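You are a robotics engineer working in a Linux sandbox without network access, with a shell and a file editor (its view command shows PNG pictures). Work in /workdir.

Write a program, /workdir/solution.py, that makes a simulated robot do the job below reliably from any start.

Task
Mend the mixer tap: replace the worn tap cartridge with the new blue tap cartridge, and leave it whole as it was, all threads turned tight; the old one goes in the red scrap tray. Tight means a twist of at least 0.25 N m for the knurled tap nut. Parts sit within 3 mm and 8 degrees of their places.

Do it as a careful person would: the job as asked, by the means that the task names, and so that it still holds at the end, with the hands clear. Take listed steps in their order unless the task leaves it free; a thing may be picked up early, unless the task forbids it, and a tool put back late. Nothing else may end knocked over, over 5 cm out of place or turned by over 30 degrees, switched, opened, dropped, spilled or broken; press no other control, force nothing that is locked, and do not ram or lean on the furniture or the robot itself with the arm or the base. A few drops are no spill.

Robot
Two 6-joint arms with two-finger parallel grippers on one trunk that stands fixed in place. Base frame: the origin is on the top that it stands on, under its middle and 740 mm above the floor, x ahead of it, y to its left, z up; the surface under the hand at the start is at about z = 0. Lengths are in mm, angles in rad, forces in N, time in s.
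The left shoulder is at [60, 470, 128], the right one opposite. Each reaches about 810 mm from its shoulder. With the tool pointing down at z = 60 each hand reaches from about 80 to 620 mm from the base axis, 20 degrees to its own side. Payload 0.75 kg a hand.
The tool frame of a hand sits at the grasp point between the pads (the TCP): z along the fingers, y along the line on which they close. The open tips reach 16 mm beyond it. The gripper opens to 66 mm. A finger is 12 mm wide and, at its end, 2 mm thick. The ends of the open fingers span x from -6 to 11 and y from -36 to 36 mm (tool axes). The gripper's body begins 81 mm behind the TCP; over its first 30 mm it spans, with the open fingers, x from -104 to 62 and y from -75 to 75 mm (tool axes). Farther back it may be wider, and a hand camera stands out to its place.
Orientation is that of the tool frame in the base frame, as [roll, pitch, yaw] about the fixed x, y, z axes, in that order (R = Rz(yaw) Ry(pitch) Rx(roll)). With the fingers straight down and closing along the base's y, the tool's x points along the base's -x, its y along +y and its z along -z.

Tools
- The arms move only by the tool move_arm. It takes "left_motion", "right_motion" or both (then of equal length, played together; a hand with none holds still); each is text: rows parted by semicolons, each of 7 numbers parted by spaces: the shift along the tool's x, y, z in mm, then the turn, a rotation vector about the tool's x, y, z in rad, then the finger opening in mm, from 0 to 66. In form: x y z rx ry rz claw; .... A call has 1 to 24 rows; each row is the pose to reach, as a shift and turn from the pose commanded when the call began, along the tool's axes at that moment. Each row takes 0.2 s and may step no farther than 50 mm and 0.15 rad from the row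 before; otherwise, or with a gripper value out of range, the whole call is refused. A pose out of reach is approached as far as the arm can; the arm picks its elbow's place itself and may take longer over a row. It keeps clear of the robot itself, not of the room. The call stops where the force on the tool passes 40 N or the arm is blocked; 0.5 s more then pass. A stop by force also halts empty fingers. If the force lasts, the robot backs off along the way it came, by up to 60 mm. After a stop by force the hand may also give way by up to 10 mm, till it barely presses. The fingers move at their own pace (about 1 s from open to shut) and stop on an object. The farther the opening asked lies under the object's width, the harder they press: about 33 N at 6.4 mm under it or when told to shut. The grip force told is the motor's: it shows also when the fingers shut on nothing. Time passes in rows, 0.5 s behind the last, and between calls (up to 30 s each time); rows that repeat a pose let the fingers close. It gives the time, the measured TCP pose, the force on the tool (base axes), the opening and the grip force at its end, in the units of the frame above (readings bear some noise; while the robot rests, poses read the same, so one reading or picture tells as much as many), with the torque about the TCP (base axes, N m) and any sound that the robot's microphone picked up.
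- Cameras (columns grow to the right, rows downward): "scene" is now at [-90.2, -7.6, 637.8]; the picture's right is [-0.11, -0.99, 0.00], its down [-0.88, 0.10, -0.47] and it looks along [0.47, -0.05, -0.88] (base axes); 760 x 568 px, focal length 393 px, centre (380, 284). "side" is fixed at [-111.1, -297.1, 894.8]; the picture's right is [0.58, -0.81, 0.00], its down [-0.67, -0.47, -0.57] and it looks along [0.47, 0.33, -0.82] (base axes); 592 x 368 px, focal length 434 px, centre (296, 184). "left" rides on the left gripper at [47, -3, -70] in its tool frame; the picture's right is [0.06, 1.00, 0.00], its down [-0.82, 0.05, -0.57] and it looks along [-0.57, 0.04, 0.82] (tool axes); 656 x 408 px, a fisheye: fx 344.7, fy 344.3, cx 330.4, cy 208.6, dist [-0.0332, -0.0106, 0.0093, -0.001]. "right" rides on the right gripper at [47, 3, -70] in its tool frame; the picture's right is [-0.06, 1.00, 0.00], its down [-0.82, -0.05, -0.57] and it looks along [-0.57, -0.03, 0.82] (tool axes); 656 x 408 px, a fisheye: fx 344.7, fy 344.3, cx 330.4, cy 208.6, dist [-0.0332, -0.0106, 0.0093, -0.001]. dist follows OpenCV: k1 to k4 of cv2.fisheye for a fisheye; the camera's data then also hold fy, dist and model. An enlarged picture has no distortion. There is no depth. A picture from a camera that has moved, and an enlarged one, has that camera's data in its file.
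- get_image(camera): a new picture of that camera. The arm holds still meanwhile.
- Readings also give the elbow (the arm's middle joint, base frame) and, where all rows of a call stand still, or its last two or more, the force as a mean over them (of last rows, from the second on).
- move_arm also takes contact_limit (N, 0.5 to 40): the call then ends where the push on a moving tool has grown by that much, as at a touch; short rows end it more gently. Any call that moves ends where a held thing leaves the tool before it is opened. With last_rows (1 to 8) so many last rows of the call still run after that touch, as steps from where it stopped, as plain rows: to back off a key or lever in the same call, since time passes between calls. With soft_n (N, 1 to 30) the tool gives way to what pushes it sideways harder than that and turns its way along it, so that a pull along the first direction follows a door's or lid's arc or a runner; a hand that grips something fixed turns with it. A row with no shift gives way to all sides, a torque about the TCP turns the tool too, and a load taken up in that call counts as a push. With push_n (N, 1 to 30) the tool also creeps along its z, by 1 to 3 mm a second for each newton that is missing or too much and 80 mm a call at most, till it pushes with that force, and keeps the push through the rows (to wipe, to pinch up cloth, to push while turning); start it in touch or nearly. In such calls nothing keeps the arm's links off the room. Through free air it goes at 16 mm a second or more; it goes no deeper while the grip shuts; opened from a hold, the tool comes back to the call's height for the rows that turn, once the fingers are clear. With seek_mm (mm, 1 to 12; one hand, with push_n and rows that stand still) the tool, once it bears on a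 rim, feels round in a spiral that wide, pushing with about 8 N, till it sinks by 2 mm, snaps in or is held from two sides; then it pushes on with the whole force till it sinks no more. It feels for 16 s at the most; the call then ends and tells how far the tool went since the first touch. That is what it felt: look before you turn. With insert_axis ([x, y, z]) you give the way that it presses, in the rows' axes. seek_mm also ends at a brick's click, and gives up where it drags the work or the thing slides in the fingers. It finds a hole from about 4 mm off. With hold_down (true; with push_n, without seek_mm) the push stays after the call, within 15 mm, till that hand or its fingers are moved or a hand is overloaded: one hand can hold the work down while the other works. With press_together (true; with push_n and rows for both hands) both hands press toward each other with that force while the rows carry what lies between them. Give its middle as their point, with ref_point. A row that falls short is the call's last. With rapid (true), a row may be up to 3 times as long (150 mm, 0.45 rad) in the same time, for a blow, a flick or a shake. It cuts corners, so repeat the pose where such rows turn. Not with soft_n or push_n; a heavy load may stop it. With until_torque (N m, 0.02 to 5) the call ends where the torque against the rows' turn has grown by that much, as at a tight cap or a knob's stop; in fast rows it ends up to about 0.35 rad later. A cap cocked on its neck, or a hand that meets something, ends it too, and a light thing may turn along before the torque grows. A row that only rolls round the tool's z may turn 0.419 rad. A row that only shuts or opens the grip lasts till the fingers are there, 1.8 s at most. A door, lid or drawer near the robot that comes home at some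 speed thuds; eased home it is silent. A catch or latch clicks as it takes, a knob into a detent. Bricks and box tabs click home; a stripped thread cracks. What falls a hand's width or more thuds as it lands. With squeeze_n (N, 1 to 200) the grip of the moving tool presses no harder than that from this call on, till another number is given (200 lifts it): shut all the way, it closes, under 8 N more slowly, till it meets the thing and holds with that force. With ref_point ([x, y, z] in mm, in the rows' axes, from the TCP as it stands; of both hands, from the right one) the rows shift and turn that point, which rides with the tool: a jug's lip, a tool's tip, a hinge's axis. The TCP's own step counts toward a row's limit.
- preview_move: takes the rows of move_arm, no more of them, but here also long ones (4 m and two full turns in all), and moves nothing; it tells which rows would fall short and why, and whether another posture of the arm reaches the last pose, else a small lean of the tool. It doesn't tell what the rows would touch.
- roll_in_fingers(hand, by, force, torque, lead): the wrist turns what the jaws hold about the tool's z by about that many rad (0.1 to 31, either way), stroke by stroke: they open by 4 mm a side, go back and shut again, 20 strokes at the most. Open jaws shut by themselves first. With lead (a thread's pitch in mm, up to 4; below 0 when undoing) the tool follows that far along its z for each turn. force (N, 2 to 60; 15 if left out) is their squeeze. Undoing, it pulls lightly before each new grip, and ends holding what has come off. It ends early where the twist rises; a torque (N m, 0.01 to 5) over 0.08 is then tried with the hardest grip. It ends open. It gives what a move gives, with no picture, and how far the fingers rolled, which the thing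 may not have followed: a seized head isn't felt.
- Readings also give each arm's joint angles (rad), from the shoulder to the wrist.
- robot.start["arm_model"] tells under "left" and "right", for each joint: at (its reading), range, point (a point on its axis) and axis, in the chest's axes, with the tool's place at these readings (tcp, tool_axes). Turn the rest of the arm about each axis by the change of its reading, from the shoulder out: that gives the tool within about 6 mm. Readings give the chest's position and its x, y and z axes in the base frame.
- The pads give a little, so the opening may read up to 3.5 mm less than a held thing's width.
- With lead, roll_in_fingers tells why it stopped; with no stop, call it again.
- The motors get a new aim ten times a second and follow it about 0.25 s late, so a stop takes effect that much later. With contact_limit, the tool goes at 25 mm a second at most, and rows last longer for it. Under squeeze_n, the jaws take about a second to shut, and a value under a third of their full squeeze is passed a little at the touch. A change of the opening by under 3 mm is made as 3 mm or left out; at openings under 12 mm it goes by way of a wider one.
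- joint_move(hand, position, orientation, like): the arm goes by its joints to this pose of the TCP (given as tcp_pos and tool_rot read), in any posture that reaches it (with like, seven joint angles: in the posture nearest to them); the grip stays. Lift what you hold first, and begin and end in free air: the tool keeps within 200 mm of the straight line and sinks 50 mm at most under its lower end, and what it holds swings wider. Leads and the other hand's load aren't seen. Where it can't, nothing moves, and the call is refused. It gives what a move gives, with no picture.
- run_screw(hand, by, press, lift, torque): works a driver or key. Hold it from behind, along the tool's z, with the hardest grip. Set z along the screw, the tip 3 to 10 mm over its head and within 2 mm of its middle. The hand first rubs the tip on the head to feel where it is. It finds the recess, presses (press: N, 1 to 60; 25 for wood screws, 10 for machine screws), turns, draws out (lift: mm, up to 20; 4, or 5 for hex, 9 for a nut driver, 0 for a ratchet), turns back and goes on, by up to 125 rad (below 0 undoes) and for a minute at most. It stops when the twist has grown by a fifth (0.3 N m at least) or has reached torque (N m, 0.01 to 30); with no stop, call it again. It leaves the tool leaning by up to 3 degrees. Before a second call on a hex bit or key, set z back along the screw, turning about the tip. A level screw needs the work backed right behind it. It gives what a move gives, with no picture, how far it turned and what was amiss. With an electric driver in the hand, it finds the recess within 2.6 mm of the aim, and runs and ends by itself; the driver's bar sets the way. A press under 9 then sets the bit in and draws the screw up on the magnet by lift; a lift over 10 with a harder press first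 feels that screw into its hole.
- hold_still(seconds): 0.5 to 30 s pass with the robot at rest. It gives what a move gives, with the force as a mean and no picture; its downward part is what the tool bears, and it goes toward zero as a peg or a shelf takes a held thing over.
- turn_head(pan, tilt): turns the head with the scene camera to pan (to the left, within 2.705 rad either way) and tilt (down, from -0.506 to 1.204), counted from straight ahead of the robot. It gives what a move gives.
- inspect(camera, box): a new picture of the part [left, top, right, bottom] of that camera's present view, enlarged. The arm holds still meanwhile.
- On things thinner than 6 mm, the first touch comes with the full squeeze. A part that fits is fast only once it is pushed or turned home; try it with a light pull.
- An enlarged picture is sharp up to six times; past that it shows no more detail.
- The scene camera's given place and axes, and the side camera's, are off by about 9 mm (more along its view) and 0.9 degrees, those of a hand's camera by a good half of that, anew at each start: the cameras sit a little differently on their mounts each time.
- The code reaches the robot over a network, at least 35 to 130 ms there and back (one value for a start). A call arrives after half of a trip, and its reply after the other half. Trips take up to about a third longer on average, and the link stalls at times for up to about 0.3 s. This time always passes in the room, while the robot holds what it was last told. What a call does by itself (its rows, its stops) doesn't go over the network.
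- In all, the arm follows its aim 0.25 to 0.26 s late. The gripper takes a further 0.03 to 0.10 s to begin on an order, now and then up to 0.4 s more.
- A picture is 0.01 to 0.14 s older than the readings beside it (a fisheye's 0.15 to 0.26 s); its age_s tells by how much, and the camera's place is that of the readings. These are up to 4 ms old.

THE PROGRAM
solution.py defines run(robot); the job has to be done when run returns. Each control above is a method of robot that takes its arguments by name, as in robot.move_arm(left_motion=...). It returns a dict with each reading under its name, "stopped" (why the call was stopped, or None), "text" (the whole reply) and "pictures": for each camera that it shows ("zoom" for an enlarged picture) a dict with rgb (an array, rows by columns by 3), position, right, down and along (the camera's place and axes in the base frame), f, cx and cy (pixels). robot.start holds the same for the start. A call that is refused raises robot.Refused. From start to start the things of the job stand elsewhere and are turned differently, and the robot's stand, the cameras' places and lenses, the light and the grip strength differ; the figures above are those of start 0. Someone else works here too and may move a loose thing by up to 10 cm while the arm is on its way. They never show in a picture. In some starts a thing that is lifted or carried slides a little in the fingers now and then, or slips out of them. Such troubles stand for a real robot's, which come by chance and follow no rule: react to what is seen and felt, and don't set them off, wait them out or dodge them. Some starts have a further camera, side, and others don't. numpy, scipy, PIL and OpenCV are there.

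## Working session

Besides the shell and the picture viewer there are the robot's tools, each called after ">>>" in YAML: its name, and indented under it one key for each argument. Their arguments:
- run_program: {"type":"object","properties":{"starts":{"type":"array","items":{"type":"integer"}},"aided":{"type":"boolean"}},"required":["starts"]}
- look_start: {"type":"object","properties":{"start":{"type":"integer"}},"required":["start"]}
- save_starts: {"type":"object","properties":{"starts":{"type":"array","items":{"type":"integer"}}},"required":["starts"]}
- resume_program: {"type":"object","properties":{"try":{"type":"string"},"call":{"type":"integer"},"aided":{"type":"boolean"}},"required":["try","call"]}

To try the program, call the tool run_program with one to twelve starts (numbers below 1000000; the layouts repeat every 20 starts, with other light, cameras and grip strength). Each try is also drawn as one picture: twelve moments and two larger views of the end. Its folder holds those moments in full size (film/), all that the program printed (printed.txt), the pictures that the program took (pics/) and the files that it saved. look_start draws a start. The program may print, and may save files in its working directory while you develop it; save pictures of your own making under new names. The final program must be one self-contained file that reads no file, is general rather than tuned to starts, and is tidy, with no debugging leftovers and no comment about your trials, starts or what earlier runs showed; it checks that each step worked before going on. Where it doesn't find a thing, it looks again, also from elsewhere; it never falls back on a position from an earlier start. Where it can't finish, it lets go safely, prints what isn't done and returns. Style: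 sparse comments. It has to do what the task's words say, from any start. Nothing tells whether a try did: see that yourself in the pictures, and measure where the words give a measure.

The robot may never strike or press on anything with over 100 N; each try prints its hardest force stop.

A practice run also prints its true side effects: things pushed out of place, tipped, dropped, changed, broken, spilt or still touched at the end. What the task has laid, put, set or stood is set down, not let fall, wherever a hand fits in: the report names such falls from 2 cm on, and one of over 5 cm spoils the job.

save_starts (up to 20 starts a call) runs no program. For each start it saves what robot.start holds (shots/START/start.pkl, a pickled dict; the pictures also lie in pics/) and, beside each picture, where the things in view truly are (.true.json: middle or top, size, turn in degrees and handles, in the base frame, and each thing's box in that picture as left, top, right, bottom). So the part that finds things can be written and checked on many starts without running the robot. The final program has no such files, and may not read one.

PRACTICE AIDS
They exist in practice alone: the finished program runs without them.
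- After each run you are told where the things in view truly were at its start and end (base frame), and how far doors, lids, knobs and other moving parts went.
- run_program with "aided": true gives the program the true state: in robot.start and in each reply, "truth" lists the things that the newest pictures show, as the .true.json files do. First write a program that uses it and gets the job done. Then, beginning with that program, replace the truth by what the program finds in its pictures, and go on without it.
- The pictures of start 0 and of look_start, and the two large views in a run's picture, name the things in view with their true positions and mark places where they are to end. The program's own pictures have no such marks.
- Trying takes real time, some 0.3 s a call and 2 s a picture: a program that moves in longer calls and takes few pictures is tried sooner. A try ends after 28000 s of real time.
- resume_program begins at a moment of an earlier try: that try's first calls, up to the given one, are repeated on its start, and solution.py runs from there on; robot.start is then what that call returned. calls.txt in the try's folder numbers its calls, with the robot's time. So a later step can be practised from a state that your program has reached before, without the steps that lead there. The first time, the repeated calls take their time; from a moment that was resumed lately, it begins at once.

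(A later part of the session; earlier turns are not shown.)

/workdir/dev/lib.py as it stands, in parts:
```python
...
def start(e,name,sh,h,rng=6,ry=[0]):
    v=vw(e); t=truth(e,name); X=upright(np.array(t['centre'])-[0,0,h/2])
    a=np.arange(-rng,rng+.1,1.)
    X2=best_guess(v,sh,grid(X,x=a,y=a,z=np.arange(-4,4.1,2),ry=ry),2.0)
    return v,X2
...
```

```bash
cd /workdir && grep -c . runs/074_start515/log.txt; grep -n "heard\|DROP\|turn_head" runs/074_start515/log.txt | cut -c1-200 | head -40; echo; grep -n "heard\|turn_head" runs/074_start513/log.txt | cut -c1-200 | head -40; echo;  grep -n "heard\|turn_head" runs/074_start517/log.txt | cut -c1-200 | head -40; cat > solution.py <<'E'
def run(robot):
    print(robot.start["stopped"])
    print(robot.start["text"])
E
awk 'NR>=360{printf "%s:%s:%s ", $1, $2, substr($4,1,4)}' runs/072_start515/calls.txt
```

```text
633
5:  #5 t=6.6 r turn_head  {'pan': -0.25, 'tilt': 1.1} p=[280.9, -408.7, 300.1] w=66.0 g=0.1 F=[3.5, 1.7, 4.0] T=[-0.07, 0.14, -0.04] 
14:  #12 t=17.7 r turn_head  {'pan': -0.25, 'tilt': 1.1} p=[290.3, -407.0, 299.0] w=66.0 g=0.0 F=[2.5, 0.6, 2.4] T=[0.03, -0.14, -0.02] 
17:  #15 t=20.0 r turn_head  {'pan': -0.25, 'tilt': 1.1} p=[290.1, -407.1, 299.0] w=66.0 g=0.1 F=[3.0, 1.4, 1.3] T=[0.08, -0.1, -0.02] 
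20:  #18 t=22.8 r turn_head  {'pan': 0.35, 'tilt': 1.1} p=[289.9, -407.3, 298.9] w=66.0 g=0.0 F=[2.1, 0.6, 0.6] T=[0.03, -0.11, -0.01] 
23:  #21 t=26.0 r turn_head  {'pan': -0.8, 'tilt': 1.1} p=[289.8, -407.7, 298.9] w=66.0 g=0.0 F=[2.0, 0.4, 0.6] T=[0.03, -0.08, 0.06] 
26:  #24 t=28.7 r turn_head  {'pan': -0.25, 'tilt': 1.1} p=[289.6, -407.8, 298.8] w=66.0 g=0.0 F=[2.7, 0.5, 1.0] T=[0.01, -0.04, -0.03] 
31:  #28 t=35.5 r turn_head  {'pan': -0.25, 'tilt': 1.1} p=[289.3, -407.5, 298.6] w=66.0 g=0.2 F=[1.9, 0.8, 0.4] T=[0.02, -0.02, 0.02] 
50:  #44 t=51.8 r 7 [ -1.08   0.33 -27.16   0.    -0.     0.    20.  ]  p=[199.7, -93.4, 198.9] w=31.2 g=29.5 F=[-1.5, -3.3, -3.8] T=[0.12, -0.07, -0.04] heard: pop
354:  #280 t=349.9 r turn_head  {'pan': -0.25, 'tilt': 1.1} p=[286.7, -411.9, 300.9] w=65.8 g=0.2 F=[-1.8, -2.0, -3.0] T=[0.07, -0.1, 0.05] 
359:  #284 t=354.8 r turn_head  {'pan': -0.25, 'tilt': 1.1} p=[286.9, -411.8, 301.5] w=65.8 g=0.0 F=[-1.7, -0.9, -2.9] T=[0.06, -0.04, 0.02] 
619:  #474 t=577.9 r 6 [ 0.  0.  0.  0.  0.  0. 20.] {'push_n': 18, 'insert_axis': array([ 0.02, -0.02,  1.  ])} p=[199.2, -92.9, 183.5] w=31.3 g=29.7 F=[-1.5, -2.6, 19.4] T=[-0.62, 0.04, -0.03] heard

5:  #5 t=6.6 r turn_head  {'pan': -0.25, 'tilt': 1.1} p=[280.0, -410.0, 298.6] w=65.9 g=0.0 F=[3.6, 1.8, 3.5] T=[-0.04, 0.12, 0.0] 
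14:  #12 t=17.6 r turn_head  {'pan': -0.25, 'tilt': 1.1} p=[289.3, -391.1, 301.3] w=65.9 g=0.0 F=[1.9, 1.1, 1.3] T=[0.0, -0.15, -0.04] 
17:  #15 t=19.7 r turn_head  {'pan': -0.25, 'tilt': 1.1} p=[289.1, -391.2, 301.3] w=65.9 g=0.1 F=[2.4, 1.3, 2.0] T=[0.02, -0.16, -0.02] 
20:  #18 t=22.3 r turn_head  {'pan': 0.35, 'tilt': 1.1} p=[288.7, -391.1, 301.3] w=65.9 g=0.0 F=[2.3, 0.9, 1.6] T=[0.02, -0.12, -0.01] 
23:  #21 t=25.3 r turn_head  {'pan': -0.8, 'tilt': 1.1} p=[288.4, -391.2, 301.4] w=65.9 g=0.0 F=[1.9, 0.7, 0.2] T=[-0.03, -0.07, -0.03] 
26:  #24 t=27.9 r turn_head  {'pan': -0.25, 'tilt': 1.1} p=[288.2, -391.3, 301.4] w=65.9 g=0.1 F=[1.8, 0.6, -0.1] T=[0.02, -0.07, -0.01] 
31:  #28 t=34.8 r turn_head  {'pan': -0.25, 'tilt': 1.1} p=[287.9, -391.4, 301.6] w=65.9 g=0.1 F=[1.2, 1.4, 0.1] T=[-0.02, -0.05, -0.04] 
47:  #41 t=47.5 r 7 [  2.49   0.54 -27.05   0.     0.    -0.01  20.  ]  p=[199.1, -107.3, 210.1] w=31.0 g=33.1 F=[-0.3, 0.5, -3.7] T=[0.21, -0.05, -0.03] heard: pop
593:  #451 t=526.7 r 6 [ 0.  0.  0.  0.  0.  0. 20.] {'push_n': 18, 'insert_axis': array([-0.05, -0.05,  1.  ])} p=[199.6, -107.4, 186.1] w=31.4 g=33.1 F=[-1.7, -2.4, 19.2] T=[-0.72, 0.14, 0.01] heard

5:  #5 t=9.0 r turn_head  {'pan': -0.25, 'tilt': 1.1} p=[281.2, -411.9, 299.1] w=66.0 g=0.2 F=[4.2, 0.7, 2.2] T=[-0.1, 0.13, -0.03] 
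14:  #12 t=21.0 r turn_head  {'pan': -0.25, 'tilt': 1.1} p=[281.3, -412.5, 301.9] w=66.0 g=0.0 F=[3.7, 1.7, 2.0] T=[0.02, -0.12, -0.02] 
17:  #15 t=23.3 r turn_head  {'pan': -0.25, 'tilt': 1.1} p=[281.1, -412.6, 301.8] w=66.0 g=0.1 F=[3.8, 0.2, 1.0] T=[0.01, -0.09, 0.01] 
20:  #18 t=26.0 r turn_head  {'pan': 0.35, 'tilt': 1.1} p=[279.9, -413.0, 301.8] w=66.0 g=0.1 F=[1.1, -0.5, -1.0] T=[0.09, -0.1, 0.02] 
23:  #21 t=29.1 r turn_head  {'pan': -0.8, 'tilt': 1.1} p=[279.8, -413.8, 302.0] w=66.0 g=0.1 F=[0.2, 0.9, -1.0] T=[0.0, -0.15, -0.01] 
26:  #24 t=31.8 r turn_head  {'pan': -0.25, 'tilt': 1.1} p=[279.7, -413.9, 302.1] w=66.0 g=0.1 F=[2.0, 0.6, 1.8] T=[-0.01, -0.02, -0.04] 
31:  #28 t=38.9 r turn_head  {'pan': -0.25, 'tilt': 1.1} p=[279.4, -413.8, 301.8] w=66.0 g=0.1 F=[1.4, 0.2, 1.4] T=[-0.05, -0.04, -0.06] 
47:  #41 t=53.0 r 7 [ -0.85  -0.62 -26.83   0.     0.     0.    20.  ]  p=[255.1, -53.3, 214.1] w=31.2 g=28.4 F=[-1.5, -3.5, -3.4] T=[0.15, -0.05, -0.01] heard: pop
599:  #457 t=556.9 r 6 [ 0.  0.  0.  0.  0.  0. 20.] {'push_n': 18, 'insert_axis': array([ 0.05, -0.02,  1.  ])} p=[257.4, -53.0, 184.7] w=31.6 g=28.5 F=[0.0, 0.3, 18.0] T=[-0.55, 0.13, -0.02] heard: 
360:427.0:move 361:428.6:move 362:429.4:move 363:430.2:move 364:431.1:move 365:431.1:insp 366:432.3:move 367:433.1:move 368:434.9:move 369:436.7:move 370:436.8:insp 371:438.9:move 372:440.1:move 373:443.5:move 374:444.9:move 375:447.7:move 376:450.5:move 377:451.5:move 378:455.0:move 379:456.4:move 380:459.2:move 381:462.1:move 382:463.1:move 383:466.4:move 384:467.8:move 385:470.6:move 386:475.2:move 387:476.2:move 388:479.6:move 389:480.8:move 390:484.8:move 391:485.6:move 392:486.4:move 393:487.2:move 394:488.0:move 395:489.2:move 396:490.2:move 397:491.8:move 398:494.4:move 399:495.4:move 400:495.4:insp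 401:496.1:prev 402:496.2:prev 403:500.3:move 404:501.1:move 405:501.2:insp 406:502.4:move 407:503.2:move 408:504.0:move 409:504.9:move 410:504.9:insp 411:506.0:move 412:506.8:move 413:507.6:move 414:508.3:move 415:508.4:insp 416:509.5:move 417:510.9:move 418:512.7:move 419:512.8:insp 420:517.0:move 421:517.1:insp 422:518.5:move 423:519.4:move 424:520.2:move 425:521.0:move 426:521.8:move 427:522.6:move 428:523.4:move 429:524.2:move 430:525.0:move 431:525.1:insp 432:526.2:move 433:527.2:move 434:528.0:move 435:528.8:move 436:529.6:move 437:530.4:move 438:532.2:move 439:534.0:move 440:535.8:move 441:535.9:insp 442:537.9:move 443:538.9:move 444:541.1:move 445:542.1:move 446:542.2:insp 447:543.1:prev 448:543.2:prev 449:546.0:move 450:546.9:move 451:546.9:insp 452:548.2:move 453:549.0:move 454:549.8:move 455:550.6:move 456:550.7:insp 457:552.0:move 458:552.8:move 459:553.5:move 460:554.4:move 461:554.4:insp 462:555.9:move 463:557.7:move 464:557.8:insp 465:561.5:move 466:561.5:insp 467:562.7:move 468:563.5:move 469:564.3:move 470:565.1:move 471:565.9:move 472:566.9:move 473:567.7:move 474:568.5:move 475:569.3:move 476:570.1:move 477:571.0:move 478:571.0:insp 479:572.2:move 480:573.0:move 481:574.8:move 482:576.6:move 483:578.4:move 484:580.2:move 485:582.0:move 486:582.1:insp 487:583.8:move 488:584.7:move 489:587.2:move 490:588.2:move 491:588.2:insp 492:588.8:prev 493:588.9:prev 494:592.1:move 495:592.9:move 496:593.0:insp 497:595.1:move 498:595.9:move 499:596.7:move 500:597.5:move 501:597.6:insp 502:599.3:move 503:600.1:move 504:601.0:move 505:601.8:move 506:601.8:insp 507:603.0:move 508:603.8:move 509:604.6:move 510:605.4:move 511:606.2:move 512:607.4:move 513:609.2:move 514:609.3:insp 515:612.9:move 516:613.0:insp 517:614.4:move 518:615.1:move 519:616.0:move 520:616.8:move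 521:616.8:insp 522:618.1:move 523:618.9:move 524:619.7:move 525:621.5:move 526:623.3:move 527:623.4:insp 528:625.3:move 529:626.3:move 530:628.5:move 531:629.5:move 532:629.7:insp 533:634.0:move 
```

>>> resume_program:
  try: "072_start515"
  call: 347

```text
start 515: the program ran to its end; ended at 414 s after 0 calls; force stops 1, the hardest at 64 N; side effects: bt nut is still touched; picture: runs/075_start515/film.png
truly, at the start (base frame, mm): blue tap cartridge middle [188.0, -230.0, 40.0], turned 60.0 degrees; chrome dome middle [200.0, -100.0, 131.0], turned -90.0 degrees; mixer lever middle [165.0, -100.0, 178.0], turned -90.0 degrees; red scrap tray top [170.0, 230.0, 4.0], turned -90.0 degrees; mixer tap leaflet middle [465.0, -139.0, 133.0], turned -98.0 degrees; red scrap tray middle [170.0, 230.0, 13.0], turned -90.0 degrees
truly, at the end (base frame, mm): blue tap cartridge middle [198.0, -100.0, 140.0], turned -89.0 degrees; knurled tap nut middle [199.0, -247.0, 39.0], turned -85.0 degrees; hot limit ring middle [226.0, -317.0, 5.0], turned -89.0 degrees; chrome dome middle [48.0, -165.0, 31.0], turned -89.0 degrees; mixer lever middle [64.0, -233.0, 7.0], turned -90.0 degrees; worn tap cartridge middle [153.0, 244.0, 44.0], turned -90.0 degrees; red scrap tray top [170.0, 230.0, 4.0], turned -90.0 degrees; mixer tap leaflet middle [465.0, -139.0, 133.0], turned -98.0 degrees; red scrap tray middle [170.0, 230.0, 13.0], turned -90.0 degrees
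None
time: 413.9
left_tcp_pos: [276.6, 410.3, 303.0]
left_tool_rot: [-3.133, -0.004, -3.133]
left_wrist_force: [0.2, 0.3, 0.5]
left_wrist_torque: [0.02, 0.0, 0.0]
left_grip_width: 30.0
left_grip_force: 0.0
left_joint angles: [0.262, -0.41, 0.0, 1.726, 0.009, 1.829, 0.271]
left_elbow: [-3.0, 486.9, 427.0]
right_tcp_pos: [197.5, -241.0, 45.6]
right_tool_rot: [-3.117, 0.018, -1.51]
right_wrist_force: [0.1, 0.1, -5.2]
right_wrist_torque: [0.14, -0.07, -0.01]
right_grip_width: 48.1
right_grip_force: 26.3
right_joint angles: [1.037, -0.106, 0.0, 2.353, -0.014, 0.869, -0.586]
right_elbow: [74.1, -446.0, 432.9]
right joints allow a turn about the tool's z of: [3.665, -2.443]
chest position: [0.1, -0.1, 127.9]
chest axes: [[1.0, 0.0, 0.0], [0.0, 1.0, 0.0], [0.0, 0.0, 1.0]]
head pan, tilt: [-0.25, 1.101]
stops so far: 1, the hardest at 64 N
```

>>> resume_program:
  try: "072_start515"
  call: 321

```text
start 515: the program ran to its end; ended at 389 s after 0 calls; force stops 1, the hardest at 64 N; side effects: bt nut is still touched; picture: runs/076_start515/film.png
truly, at the start (base frame, mm): blue tap cartridge middle [188.0, -230.0, 40.0], turned 60.0 degrees; chrome dome middle [200.0, -100.0, 131.0], turned -90.0 degrees; mixer lever middle [165.0, -100.0, 178.0], turned -90.0 degrees; red scrap tray top [170.0, 230.0, 4.0], turned -90.0 degrees; mixer tap leaflet middle [465.0, -139.0, 133.0], turned -98.0 degrees; red scrap tray middle [170.0, 230.0, 13.0], turned -90.0 degrees
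truly, at the end (base frame, mm): blue tap cartridge middle [198.0, -100.0, 140.0], turned -89.0 degrees; knurled tap nut middle [201.0, -242.0, 14.0], turned -85.0 degrees; hot limit ring middle [226.0, -317.0, 5.0], turned -89.0 degrees; chrome dome middle [48.0, -165.0, 31.0], turned -89.0 degrees; mixer lever middle [64.0, -233.0, 7.0], turned -90.0 degrees; worn tap cartridge middle [153.0, 244.0, 44.0], turned -90.0 degrees; red scrap tray top [170.0, 230.0, 4.0], turned -90.0 degrees; mixer tap leaflet middle [465.0, -139.0, 133.0], turned -98.0 degrees; red scrap tray middle [170.0, 230.0, 13.0], turned -90.0 degrees
None
time: 388.8
left_tcp_pos: [276.5, 410.3, 303.0]
left_tool_rot: [-3.133, -0.004, -3.133]
left_wrist_force: [0.1, 0.3, 0.5]
left_mean force: [0.08, -0.04, -0.05]
left_wrist_torque: [-0.01, 0.0, -0.02]
left_grip_width: 30.0
left_grip_force: 0.0
left_joint angles: [0.262, -0.412, 0.0, 1.726, 0.009, 1.829, 0.272]
left_elbow: [-3.1, 487.1, 427.1]
right_tcp_pos: [198.3, -248.4, 18.3]
right_tool_rot: [-3.068, 0.74, -1.47]
right_wrist_force: [-0.6, -1.2, 11.3]
right_mean force: [0.45, -0.73, 6.6]
right_wrist_torque: [-0.02, 0.01, -0.06]
right_grip_width: 48.1
right_grip_force: 29.1
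right_joint angles: [0.562, -0.11, 0.0, 2.78, 1.555, 0.606, -2.489]
right_elbow: [82.0, -456.2, 432.8]
right joints allow a turn about the tool's z of: [3.316, -0.524]
chest position: [0.1, -0.1, 127.9]
chest axes: [[1.0, 0.0, 0.0001], [0.0, 1.0, -0.0001], [-0.0001, 0.0001, 1.0]]
head pan, tilt: [-0.25, 1.101]
stops so far: 1, the hardest at 64 N
```

```bash
cd /workdir && ls runs/072_start515/pics | grep png | tr '\n' ' '
```

```text
000_left.png 000_right.png 000_scene.png 000_side.png 002_zoom.png 004_zoom.png 008_scene.png 009_zoom.png 011_zoom.png 016_scene.png 019_scene.png 022_scene.png 025_scene.png 028_scene.png 029_zoom.png 033_scene.png 036_zoom.png 042_zoom.png 050_zoom.png 053_scene.png 056_zoom.png 070_zoom.png 076_zoom.png 083_zoom.png 085_scene.png 088_zoom.png 102_zoom.png 106_zoom.png 115_zoom.png 117_scene.png 120_zoom.png 133_zoom.png 139_zoom.png 174_zoom.png 176_scene.png 179_zoom.png 192_zoom.png 197_zoom.png 204_zoom.png 207_scene.png 210_zoom.png 225_zoom.png 231_zoom.png 236_zoom.png 239_zoom.png 242_zoom.png 244_zoom.png 254_zoom.png 260_zoom.png 266_zoom.png 272_zoom.png 276_zoom.png 280_zoom.png 285_zoom.png 290_zoom.png 296_zoom.png 301_zoom.png 306_zoom.png 311_zoom.png 317_zoom.png 324_scene.png 325_zoom.png 328_scene.png 333_zoom.png 338_zoom.png 343_zoom.png 346_zoom.png 347_scene.png 351_zoom.png 363_zoom.png 368_zoom.png 377_zoom.png 384_zoom.png 387_zoom.png 402_zoom.png 407_zoom.png 440_zoom.png 445_zoom.png 450_zoom.png 455_zoom.png 459_zoom.png 461_zoom.png 472_zoom.png 482_zoom.png 487_zoom.png 492_zoom.png 498_zoom.png 503_zoom.png 506_zoom.png 508_zoom.png 520_zoom.png 529_zoom.png 534_zoom.png 539_zoom.png 544_zoom.png 549_zoom.png 558_zoom.png 560_zoom.png 565_zoom.png 571_zoom.png 576_zoom.png 
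```

>>> resume_program:
  try: "072_start515"
  call: 309

```text
start 515: the program ran to its end; ended at 373 s after 0 calls; force stops 1, the hardest at 64 N; side effects: bt nut is still touched; picture: runs/077_start515/film.png
truly, at the start (base frame, mm): blue tap cartridge middle [188.0, -230.0, 40.0], turned 60.0 degrees; chrome dome middle [200.0, -100.0, 131.0], turned -90.0 degrees; mixer lever middle [165.0, -100.0, 178.0], turned -90.0 degrees; red scrap tray top [170.0, 230.0, 4.0], turned -90.0 degrees; mixer tap leaflet middle [465.0, -139.0, 133.0], turned -98.0 degrees; red scrap tray middle [170.0, 230.0, 13.0], turned -90.0 degrees
truly, at the end (base frame, mm): blue tap cartridge middle [198.0, -100.0, 140.0], turned -89.0 degrees; knurled tap nut middle [166.0, -344.0, 25.0], turned -16.0 degrees; hot limit ring middle [226.0, -317.0, 5.0], turned -89.0 degrees; chrome dome middle [48.0, -165.0, 31.0], turned -89.0 degrees; mixer lever middle [64.0, -233.0, 7.0], turned -90.0 degrees; worn tap cartridge middle [153.0, 244.0, 44.0], turned -90.0 degrees; red scrap tray top [170.0, 230.0, 4.0], turned -90.0 degrees; mixer tap leaflet middle [465.0, -139.0, 133.0], turned -98.0 degrees; red scrap tray middle [170.0, 230.0, 13.0], turned -90.0 degrees
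None
time: 373.0
left_tcp_pos: [276.5, 410.3, 303.1]
left_tool_rot: [-3.133, -0.004, -3.133]
left_wrist_force: [0.1, 0.3, 0.5]
left_mean force: [0.07, -0.05, -0.06]
left_wrist_torque: [-0.01, 0.0, -0.02]
left_grip_width: 30.0
left_grip_force: 0.0
left_joint angles: [0.262, -0.412, 0.0, 1.726, 0.009, 1.829, 0.272]
left_elbow: [-3.1, 487.1, 427.1]
right_tcp_pos: [167.0, -330.1, 23.5]
right_tool_rot: [-3.126, -0.758, -1.815]
right_wrist_force: [1.0, 2.7, 1.2]
right_mean force: [1.21, 3.0, 0.91]
right_wrist_torque: [-0.16, 0.02, -0.01]
right_grip_width: 48.4
right_grip_force: 29.5
right_joint angles: [1.107, 0.223, 0.0, 2.267, -0.169, 1.396, -0.133]
right_elbow: [116.0, -359.2, 406.8]
right joints allow a turn about the tool's z of: [3.142, -2.793]
chest position: [0.1, -0.1, 127.9]
chest axes: [[1.0, 0.0, 0.0], [0.0, 1.0, 0.0], [0.0, 0.0, 1.0]]
head pan, tilt: [-0.25, 1.101]
stops so far: 1, the hardest at 64 N
```

>>> resume_program:
  try: "072_start515"
  call: 286

```text
start 515: the program ran to its end; ended at 349 s after 0 calls; force stops 0; side effects: none; picture: runs/078_start515/film.png
truly, at the start (base frame, mm): blue tap cartridge middle [188.0, -230.0, 40.0], turned 60.0 degrees; chrome dome middle [200.0, -100.0, 131.0], turned -90.0 degrees; mixer lever middle [165.0, -100.0, 178.0], turned -90.0 degrees; red scrap tray top [170.0, 230.0, 4.0], turned -90.0 degrees; mixer tap leaflet middle [465.0, -139.0, 133.0], turned -98.0 degrees; red scrap tray middle [170.0, 230.0, 13.0], turned -90.0 degrees
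truly, at the end (base frame, mm): blue tap cartridge middle [198.0, -100.0, 140.0], turned -89.0 degrees; knurled tap nut middle [167.0, -344.0, 25.0], turned -16.0 degrees; hot limit ring middle [226.0, -317.0, 5.0], turned -89.0 degrees; chrome dome middle [48.0, -165.0, 31.0], turned -89.0 degrees; mixer lever middle [64.0, -233.0, 7.0], turned -90.0 degrees; worn tap cartridge middle [153.0, 244.0, 44.0], turned -90.0 degrees; red scrap tray top [170.0, 230.0, 4.0], turned -90.0 degrees; mixer tap leaflet middle [465.0, -139.0, 133.0], turned -98.0 degrees; red scrap tray middle [170.0, 230.0, 13.0], turned -90.0 degrees
None
time: 349.3
left_tcp_pos: [276.5, 410.3, 303.1]
left_tool_rot: [-3.133, -0.004, -3.133]
left_wrist_force: [0.0, 0.3, 0.5]
left_wrist_torque: [0.02, 0.0, 0.0]
left_grip_width: 30.0
left_grip_force: 0.0
left_joint angles: [0.262, -0.412, 0.0, 1.726, 0.009, 1.829, 0.272]
left_elbow: [-3.0, 486.9, 427.0]
right_tcp_pos: [308.2, -411.7, 208.9]
right_tool_rot: [-3.114, 0.028, -3.089]
right_wrist_force: [-0.9, -0.4, -3.6]
right_wrist_torque: [0.07, -0.14, 0.02]
right_grip_width: 63.4
right_grip_force: 0.1
right_joint angles: [0.257, -0.354, 0.0, 1.998, -0.033, 1.478, 0.206]
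right_elbow: [13.1, -482.0, 429.9]
right joints allow a turn about the tool's z of: [2.793, -3.142]
chest position: [0.1, -0.1, 127.9]
chest axes: [[1.0, 0.0, 0.0], [0.0, 1.0, 0.0], [0.0, 0.0, 1.0]]
head pan, tilt: [-0.25, 1.101]
```

>>> resume_program:
  try: "072_start515"
  call: 299

```text
start 515: the program ran to its end; ended at 365 s after 0 calls; force stops 1, the hardest at 64 N; side effects: none; picture: runs/079_start515/film.png
truly, at the start (base frame, mm): blue tap cartridge middle [188.0, -230.0, 40.0], turned 60.0 degrees; chrome dome middle [200.0, -100.0, 131.0], turned -90.0 degrees; mixer lever middle [165.0, -100.0, 178.0], turned -90.0 degrees; red scrap tray top [170.0, 230.0, 4.0], turned -90.0 degrees; mixer tap leaflet middle [465.0, -139.0, 133.0], turned -98.0 degrees; red scrap tray middle [170.0, 230.0, 13.0], turned -90.0 degrees
truly, at the end (base frame, mm): blue tap cartridge middle [198.0, -100.0, 140.0], turned -89.0 degrees; knurled tap nut middle [167.0, -344.0, 25.0], turned -16.0 degrees; hot limit ring middle [226.0, -317.0, 5.0], turned -89.0 degrees; chrome dome middle [48.0, -165.0, 31.0], turned -89.0 degrees; mixer lever middle [64.0, -233.0, 7.0], turned -90.0 degrees; worn tap cartridge middle [153.0, 244.0, 44.0], turned -90.0 degrees; red scrap tray top [170.0, 230.0, 4.0], turned -90.0 degrees; mixer tap leaflet middle [465.0, -139.0, 133.0], turned -98.0 degrees; red scrap tray middle [170.0, 230.0, 13.0], turned -90.0 degrees
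None
time: 364.7
left_tcp_pos: [276.5, 410.3, 303.1]
left_tool_rot: [-3.133, -0.004, -3.133]
left_wrist_force: [0.1, 0.3, 0.5]
left_wrist_torque: [0.02, 0.0, 0.0]
left_grip_width: 30.0
left_grip_force: 0.0
left_joint angles: [0.262, -0.412, 0.0, 1.726, 0.009, 1.829, 0.272]
left_elbow: [-3.0, 486.9, 427.0]
right_tcp_pos: [178.5, -290.1, 64.2]
right_tool_rot: [-3.116, -0.747, -1.82]
right_wrist_force: [0.7, 1.3, 2.2]
right_wrist_torque: [-0.16, 0.02, 0.03]
right_grip_width: 63.4
right_grip_force: 0.1
right_joint angles: [1.131, 0.209, 0.0, 2.084, -0.155, 1.583, -0.143]
right_elbow: [111.1, -361.0, 408.9]
right joints allow a turn about the tool's z of: [3.142, -2.793]
chest position: [0.1, -0.1, 127.9]
chest axes: [[1.0, 0.0, 0.0], [0.0, 1.0, 0.0], [0.0, 0.0, 1.0]]
head pan, tilt: [-0.25, 1.101]
stops so far: 1, the hardest at 64 N
```

>>> resume_program:
  try: "072_start515"
  call: 296

```text
start 515: the program ran to its end; ended at 361 s after 0 calls; force stops 0; side effects: none; picture: runs/080_start515/film.png
truly, at the start (base frame, mm): blue tap cartridge middle [188.0, -230.0, 40.0], turned 60.0 degrees; chrome dome middle [200.0, -100.0, 131.0], turned -90.0 degrees; mixer lever middle [165.0, -100.0, 178.0], turned -90.0 degrees; red scrap tray top [170.0, 230.0, 4.0], turned -90.0 degrees; mixer tap leaflet middle [465.0, -139.0, 133.0], turned -98.0 degrees; red scrap tray middle [170.0, 230.0, 13.0], turned -90.0 degrees
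truly, at the end (base frame, mm): blue tap cartridge middle [198.0, -100.0, 140.0], turned -89.0 degrees; knurled tap nut middle [167.0, -344.0, 25.0], turned -16.0 degrees; hot limit ring middle [226.0, -317.0, 5.0], turned -89.0 degrees; chrome dome middle [48.0, -165.0, 31.0], turned -89.0 degrees; mixer lever middle [64.0, -233.0, 7.0], turned -90.0 degrees; worn tap cartridge middle [153.0, 244.0, 44.0], turned -90.0 degrees; red scrap tray top [170.0, 230.0, 4.0], turned -90.0 degrees; mixer tap leaflet middle [465.0, -139.0, 133.0], turned -98.0 degrees; red scrap tray middle [170.0, 230.0, 13.0], turned -90.0 degrees
None
time: 361.4
left_tcp_pos: [276.5, 410.3, 303.1]
left_tool_rot: [-3.133, -0.004, -3.133]
left_wrist_force: [0.1, 0.2, 0.5]
left_wrist_torque: [0.02, 0.0, 0.0]
left_grip_width: 30.0
left_grip_force: 0.0
left_joint angles: [0.262, -0.412, 0.0, 1.726, 0.009, 1.829, 0.272]
left_elbow: [-3.0, 486.9, 427.0]
right_tcp_pos: [195.2, -278.3, 88.8]
right_tool_rot: [-3.128, -0.749, -1.784]
right_wrist_force: [-2.1, -11.6, 25.8]
right_wrist_torque: [4.12, -0.52, 0.25]
right_grip_width: 63.4
right_grip_force: 0.1
right_joint angles: [1.11, 0.204, 0.0, 1.988, -0.183, 1.679, -0.204]
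right_elbow: [113.1, -363.0, 409.9]
right joints allow a turn about the tool's z of: [3.142, -2.793]
chest position: [0.1, -0.1, 127.9]
chest axes: [[1.0, 0.0, 0.0002], [0.0, 1.0, -0.0001], [-0.0002, 0.0001, 1.0]]
head pan, tilt: [-0.25, 1.101]
```

```bash
cd /workdir && cp dev/final_v18.py solution.py; ls runs/080_start515 runs/080_start515/film; for p in 069 070 071 072 074; do ls -ld --time-style=full-iso runs/${p}_* | awk '{print $7}' | sort | sed -n '1p;$p' | tr '\n' ' '; echo $p; done
```

```text
runs/080_start515:
calls.txt
film
film.png
printed.txt
solution.py

runs/080_start515/film:
00_343s.png
01_343s.png
02_343s.png
03_361s.png
04_361s.png
05_361s.png
06_361s.png
07_361s.png
08_361s.png
09_361s.png
10_361s.png
11_361s.png
08:48:51.471999192 08:48:51.471999192 069
09:00:19.088028195 09:03:08.176035327 070
09:15:38.440066971 09:17:29.080071638 071
09:30:18.804104104 09:32:36.436109909 072
10:10:25.840205629 10:12:22.052210530 074
```

View /workdir/runs/080_start515/film.png

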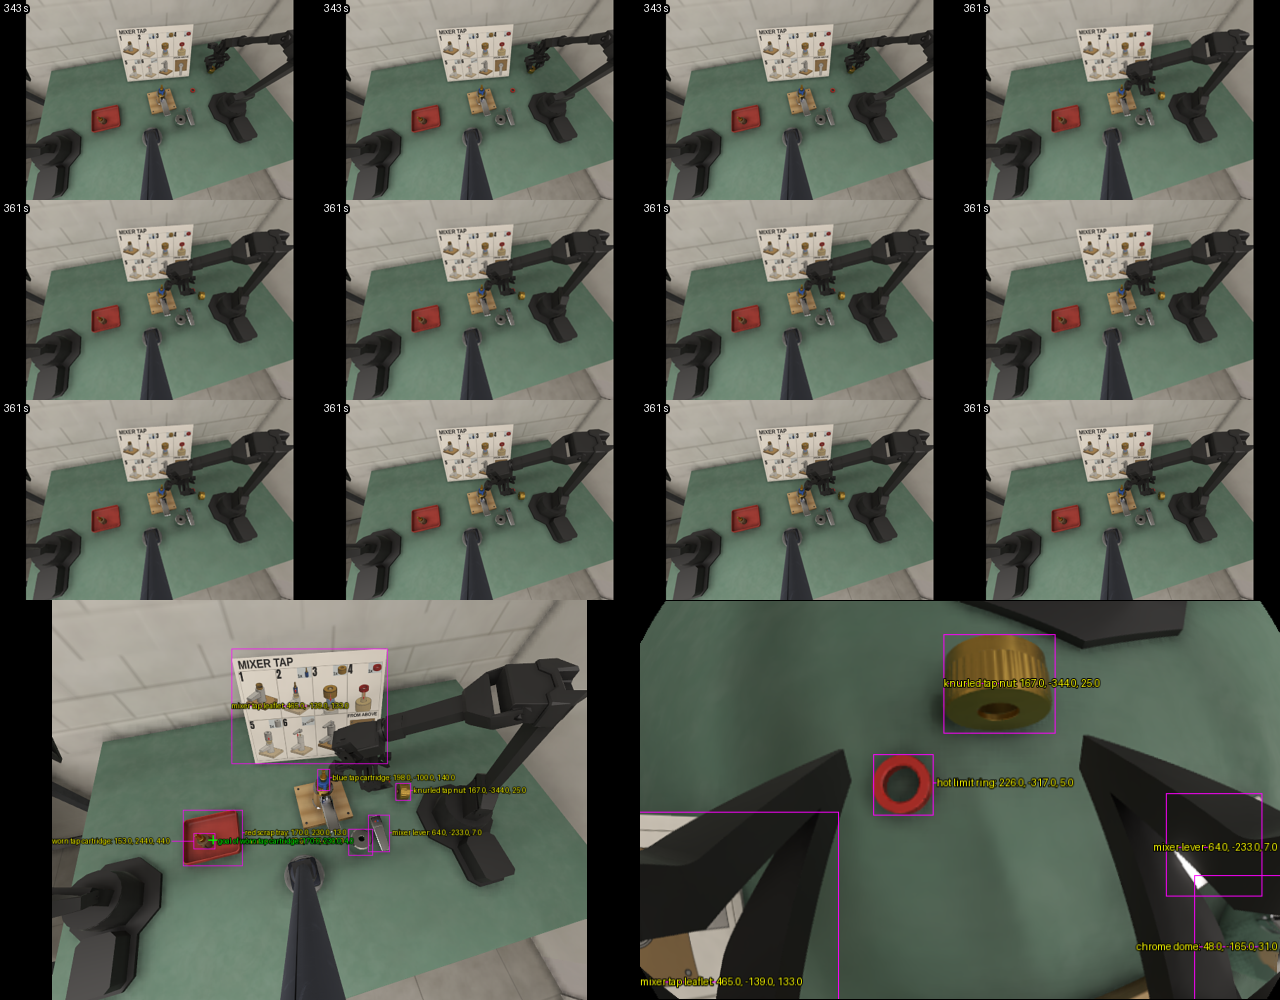

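```bash
cd /workdir && ls -t dev | head -50; ls src; grep -ln "ways(" dev/*.py; grep -n "def room\|def ways\|def free_spot" src/*.py; cat dev/main.py | head -60
```

```text
src_v18
final_v18.py
src_v18a
stub365.py
main.py
src_v17
final_v17.py
spy.py
src_v17c
z3.py
src_v17b
z2.py
z1.py
y9.py
first.pkl
y8.py
src_v17a
y5.py
y7.py
y6.py
calib.pkl
y4.py
y3.py
y2.py
y1.py
src_v16
final_v16.py
x19.py
recsheet.py
hidden.py
sheet.py
final_v15.py
src_v15
src_v14
x18.py
p3.py
p2.py
x17.py
p1.py
src_v13
x16.py
tidy.py
src_v12
x15.py
x14.py
src_v11
x13.py
x12.py
x11.py
x10.py
a_geom.py
b_view.py
c_arm.py
d_shape.py
e_parts.py
f_scene.py
g_job.py
dev/final_v15.py
dev/final_v16.py
dev/final_v17.py
dev/final_v18.py
dev/main.py
dev/tidy.py
dev/u8.py
dev/w3.py
dev/x1.py
dev/x2.py
dev/x3.py
dev/x4.py
dev/z1.py
dev/z3.py
src/g_job.py:276:    def room(self, T, opening, part, slim=False):
src/g_job.py:315:    def free_spot(self, part, side, arms):
src/g_job.py:388:    def ways(self, part, spot, side, arms, cramped=False):
def run(robot):
    replay = ()
    if REPLAY:
        import glob
        replay = records(glob.glob(f"/workdir/runs/{REPLAY[0]}*")[0] + "/record.pkl")[:REPLAY[1] + 1]
    spy = Spy(robot, replay)
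    try:
        spy.job = Job(spy)
        if DROPS and DROPS.get("spun"):
            job, fetch, seen = spy.job, spy.job.fetch, set()
            def forced(arm, part):
                if part.name in ("ring", "dome") and part.name not in seen and part.spot is not None:
                    seen.add(part.name)
                    n = (int(abs(sum(spy.start["right_tcp_pos"])) * 10) + len(part.name)) % 3
                    ways = job.ways
                    def once(p, spot, *a):
                        for w in ways(p, spot, *a):
                            if job.fetched or abs(wrap(heading(w.spot) - heading(spot))) > 0.3 + 0.52 * n:
                                job.fetched = True
                                yield w
                    job.ways, job.fetched = once, False
                    try: return fetch(arm, part)
                    finally: del job.ways
                return fetch(arm, part)
            job.fetch = forced
        if DROPS and DROPS.get("bank"):
            job2, ways2, done = spy.job, spy.job.ways, set()
            def banked(p, spot, side, arms, cramped=False):
                if side == 1 and p.shape is not LEVER and len(arms) == 2 and p.name not in done:
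                    if not cramped: return
                    for w in ways2(p, spot, side, arms, True):
                        if abs(w.grasp[2, 1]) > 0.2:
                            done.add(p.name); say("! BANKED", p.name, show(w.grasp)); yield w
                yield from ways2(p, spot, side, arms, cramped)
            job2.ways = banked
        if DROPS and DROPS.get("body"):
            job3, ways3, done3 = spy.job, spy.job.ways, []
            def leaned(p, spot, side, arms, cramped=False):
                if p is job3.new and len(arms) == 2 and not done3:
                    n = int(abs(sum(spy.start["right_tcp_pos"])) * 10) % 4
                    good = list(itertools.islice((w for w in ways3(p, spot, side, arms, cramped) if w.grasp[2, 3] < 55 and w.arm is job3.right), 4))
                    for w in good[n % max(1, len(good)):] + good:
                        done3.append(1); say("! BODY", show(w.grasp)); yield w
                yield from ways3(p, spot, side, arms, cramped)
            job3.ways = leaned
        spy.job.mend()
        print("calls", spy.n)
    except Exception:
        say(traceback.format_exc()); print(traceback.format_exc()[-600:])
```

```bash
cd /workdir && cat dev/z3.py; echo ------; cat dev/x4.py; echo -----; cat dev/stub365.py | head -40; nproc; sed -n 270,290p src/g_job.py; sed -n 312,340p src/g_job.py; sed -n 385,410p src/g_job.py
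```

```text
exec(open('/workdir/dev/z1.py').read().split("if __name__")[0])
show=lambda T:"[%.1f %.1f %.1f | %.1f %.1f %.1f]" % (*T[:3, 3], *np.degrees([T[0, 2], T[1, 2], np.arctan2(T[1, 0], T[0, 0])]))
say=print
Fake.true=lambda *a:''
def trial(run,n,name,stack):
    d=glob.glob(f'/workdir/runs/{run}*')[0]
    with open(d+'/record.pkl','rb') as h:
        first=pickle.load(h)
        while (e:=pickle.load(h)).get('n')!=n: pass
    f=Fake(); f.start=first; job=Job(f); job.tap=e['tap']; job.tray=job.tap@shift(-30,330,0); job.stack=job.stack[:stack]
    v=rv(e); fit=fit_board(v,inv(job.tap)@v.T,3,False)
    if fit: v.T=job.tap@fit[0]
    part=next(p for p in job.parts if name in p.name); t=time.time()
    found=sorted(job.lodged(v,part),key=lambda f:-f[0]); q,X,side=found[0]
    print('>>',run,n,bool(fit),round(q,2),side,show(inv(job.tap)@X@part.sides[side].frame),round(time.time()-t,1))
    job.leaflet=np.full(TABLE.shape[:2],300,np.float32)
    for cr in (False,True):
        w=next(job.ways(part,X,side,job.arms,cr),None); print('   way',cr,w and (w.arm.side,show(inv(job.tap)@w.spot@w.grasp),w.opening,w.side))
    return draw(v,part.sides[side],X)
if __name__=='__main__':
    save([trial(*a) for a in eval(sys.argv[1])],3,500)
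------
__name__='x'
exec(open('/workdir/dev/x2.py').read())
for run,name,side,X,depth in CASES[::2]:
    J,part=case(run,name,side,X,depth)
    if name=='ring': J.dome.lay(upright([204,-211,0]),0); J.lever.lay(upright([130,-150,0]),0)
    else: J.nut.lay(upright([145,-19,0]),0); J.ring.lay(upright([73,-139,0]),0)
    for c in (False,True):
      W=list(J.ways(part,X,side,(J.right,J.left),c)); print('==',run,len(W))
      for w in W[:4]: print(w.arm.side,show(w.spot@w.grasp),w.opening,w.side,round(J.room(w.spot@w.grasp,w.opening,part,c),1),w.arm.posture(w.spot@w.grasp).round(2))
-----

np.set_printoptions(precision=1, suppress=True, linewidth=200)
def say(*a): print(*[str(x)[:230] for x in a])
def show(T): return str(T[:3, 3]) + str(np.degrees(rotvec(T[:3, :3])))
class Wrap:
    def __init__(s, r):
        import pickle
        s.r = r; s.Refused = r.Refused
        s.start = dict(r.start); s.start.setdefault("arm_model", pickle.load(open("/workdir/shots/5/start.pkl", "rb"))["arm_model"])
    def true(s, *a): return ""
    def __getattr__(s, n): return getattr(s.r, n)
def run(robot):
    job = Job(Wrap(robot)); arm = job.right
    job.tap = upright([250, -150, 0]); job.tray = upright([220, 180, 0]); job.stack = []
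    v = job.scene(); job.leaflet = from_leaflet(v); job.bare = from_above(v, "mat") > 0.5
    for p, xy in zip(job.parts[1:5], ((141, -13), (69, -151), (214, -296), (95, -219))): p.lay(upright([*xy, 0]), 0)
    arm.mount = inv(arm.read) @ arm.picture(WIDE).T
    part = job.new
    opts = [g for c, g, _ in part.grasps(0, False) if g[2, 3] < 55]
    X = upright([127, -115, 30], np.radians(-133))
    g = min(opts, key=lambda g: norm(gap(X @ g, arm.T)[3:]))
    say("grasp", show(g), gap(X @ g, arm.T))
    job.hold, arm.load, arm.held, arm.claw = inv(g), part, arm.width, 21
    if NOCHECK: arm.reaches = lambda T: True
    for _ in range(4):
        try:
            spot = job.free_spot(part, 0, (arm, arm))
            job.set_down(arm, spot, 0)
            break
        except Trouble as e: say("TROUBLE", e)
    job.park(arm)
2

    def obstacles(self, part, slim=False):
        things = [piece for box in self.boxes(part) for piece in (rounded(*box) if slim else [box])]
        feet = [(pose(p=arm.shoulder * [1, 1, 0]), *box) for arm in self.arms for box in FOOT]
        return things + feet + [(np.eye(4), *box) for box in POST]

    def room(self, T, opening, part, slim=False):
        """How far the hand at T keeps from everything but the part and what is under the fingers."""
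        points = apply(T, hand_points(opening, slim))
        if points[:, 2].min() < -1 or not from_box(points + UP, self.tap, -BOARD, BOARD).all():
            return 0.0
        points[:, 2] += 8 * (points[:, 2] < 30)
        gaps = [from_box(points, *box).min() for box in self.obstacles(part, slim)]
        return min(look_up(self.leaflet, points).min(), *gaps)

    def stance(self, part, side):
        """The held part's pose on a spot from which it comes to rest on that side, without the hand leaning too far."""
        rest = part.sides[side].frame
        fingers = (rest @ inv(self.hold))[:3, 2]
        for lean in (0.78, 0.65, 0.5, 0.35):
            excess = max(0, np.arccos(-fingers[2].clip(-1, 1)) - lean)
            cost += 2 * short(-reach, -420) + 20 * short(-reach, -540) + short(reach, 270) + 20 * short(reach, 220)
        return room, cost

    def free_spot(self, part, side, arms):
        """Where the held part can rest on that side with room for the hand, now and when it is taken up again."""
        room, cost = self.spot_costs(part, arms)
        grasp, tight = self.stance(part, side) @ inv(self.hold), []
        raised = shift(z=max(4, -apply(grasp, hand_points(66))[:, 2].min()))
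        turns = (0, 1, -1, 2, -2, 3, -3, 4) if side or grasp[2, 2] > -0.8 else (0,)
        for index, eighths in itertools.product(np.argsort(cost, axis=None)[:4000:8], turns):
            X = upright(TABLE.reshape(-1, 3)[index], heading(self.tap) + eighths * np.pi / 4)
            if look_up(room, apply(X, part.sides[side].points)).min() <= 12 or alike(X @ grasp, self.barred, 60):
                continue
            margin = min(14, self.room(raised @ X @ grasp, 66 if side else part.opening, part))
            if margin > 2 and all(arms[0].posture(shift(z=z) @ X @ grasp) is not None for z in (0, 70)):
                if margin < 14 or all(way.side != part.after[side] for way in self.ways(part, X, side, arms[-1:])):
                    tight.append((X, margin))
                elif arms[0].reaches(X @ grasp):
                    say("   spot", show(X), cost.flat[index])
                    return X
                else:
                    say("! barred", show(X))
                    self.barred.append(X @ grasp)
        if not tight:
            raise Trouble(f"there is no room for the {part.name}")
        say("! tight spot", show(best(tight)[0]), best(tight)[1])
        return best(tight)[0]

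    # ------------------------------------------------------------ moving

    # ------------------------------------------------------------ on the table

    def ways(self, part, spot, side, arms, cramped=False):
        """The ways to pick the part up that leave room for the hand and suit the joints, the best first."""
        options, turns = [], np.arange(-5, 7) * np.pi / 6 if part.spins(side) else [0]
        offsets = [(0, 0, 0)] + [(-4, 0, 0), (4, 0, 0)] * cramped
        for (cost, grasp, after), offset in itertools.product(part.grasps(side, cramped), offsets):
            grasp = grasp @ shift(*offset)
            width = part.width(inv(part.sides[side].frame) @ grasp)
            for angle, opening in itertools.product(turns, {gape(width), min(66, width + 10)}):
                X = spot @ spin(angle)
                room = self.room(X @ grasp, opening, part, cramped)
                if room > 1:
                    tight = 3 * max(0, 7 - room) + (width - opening) / 8
                    total = cost + norm(offset) + abs(angle) / 2 + 15 * alike(X @ grasp, self.misses, 25) + tight
                    options += [(total + 8 * i, Way(arm, X, grasp, opening, after)) for i, arm in enumerate(arms)]
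        for _, way in sorted(options, key=lambda option: option[0]):
            if all(way.arm.posture(way.spot @ way.grasp @ shift(z=-height)) is not None for height in (0, 85)):
                yield way

    def line_up(self, part, way):
        """Brings the fingers round the part, looking three times on the way. False if it is not as expected."""
        arm, X, grasp = way.arm, way.spot, way.grasp
        clear = np.clip(apply(inv(grasp), part.sides[part.side].points)[:, 2].min(), -45, 0) - 16
        for height, reach in ((clear - 40, 24), (clear - 6, 7), (0, 3)):
```

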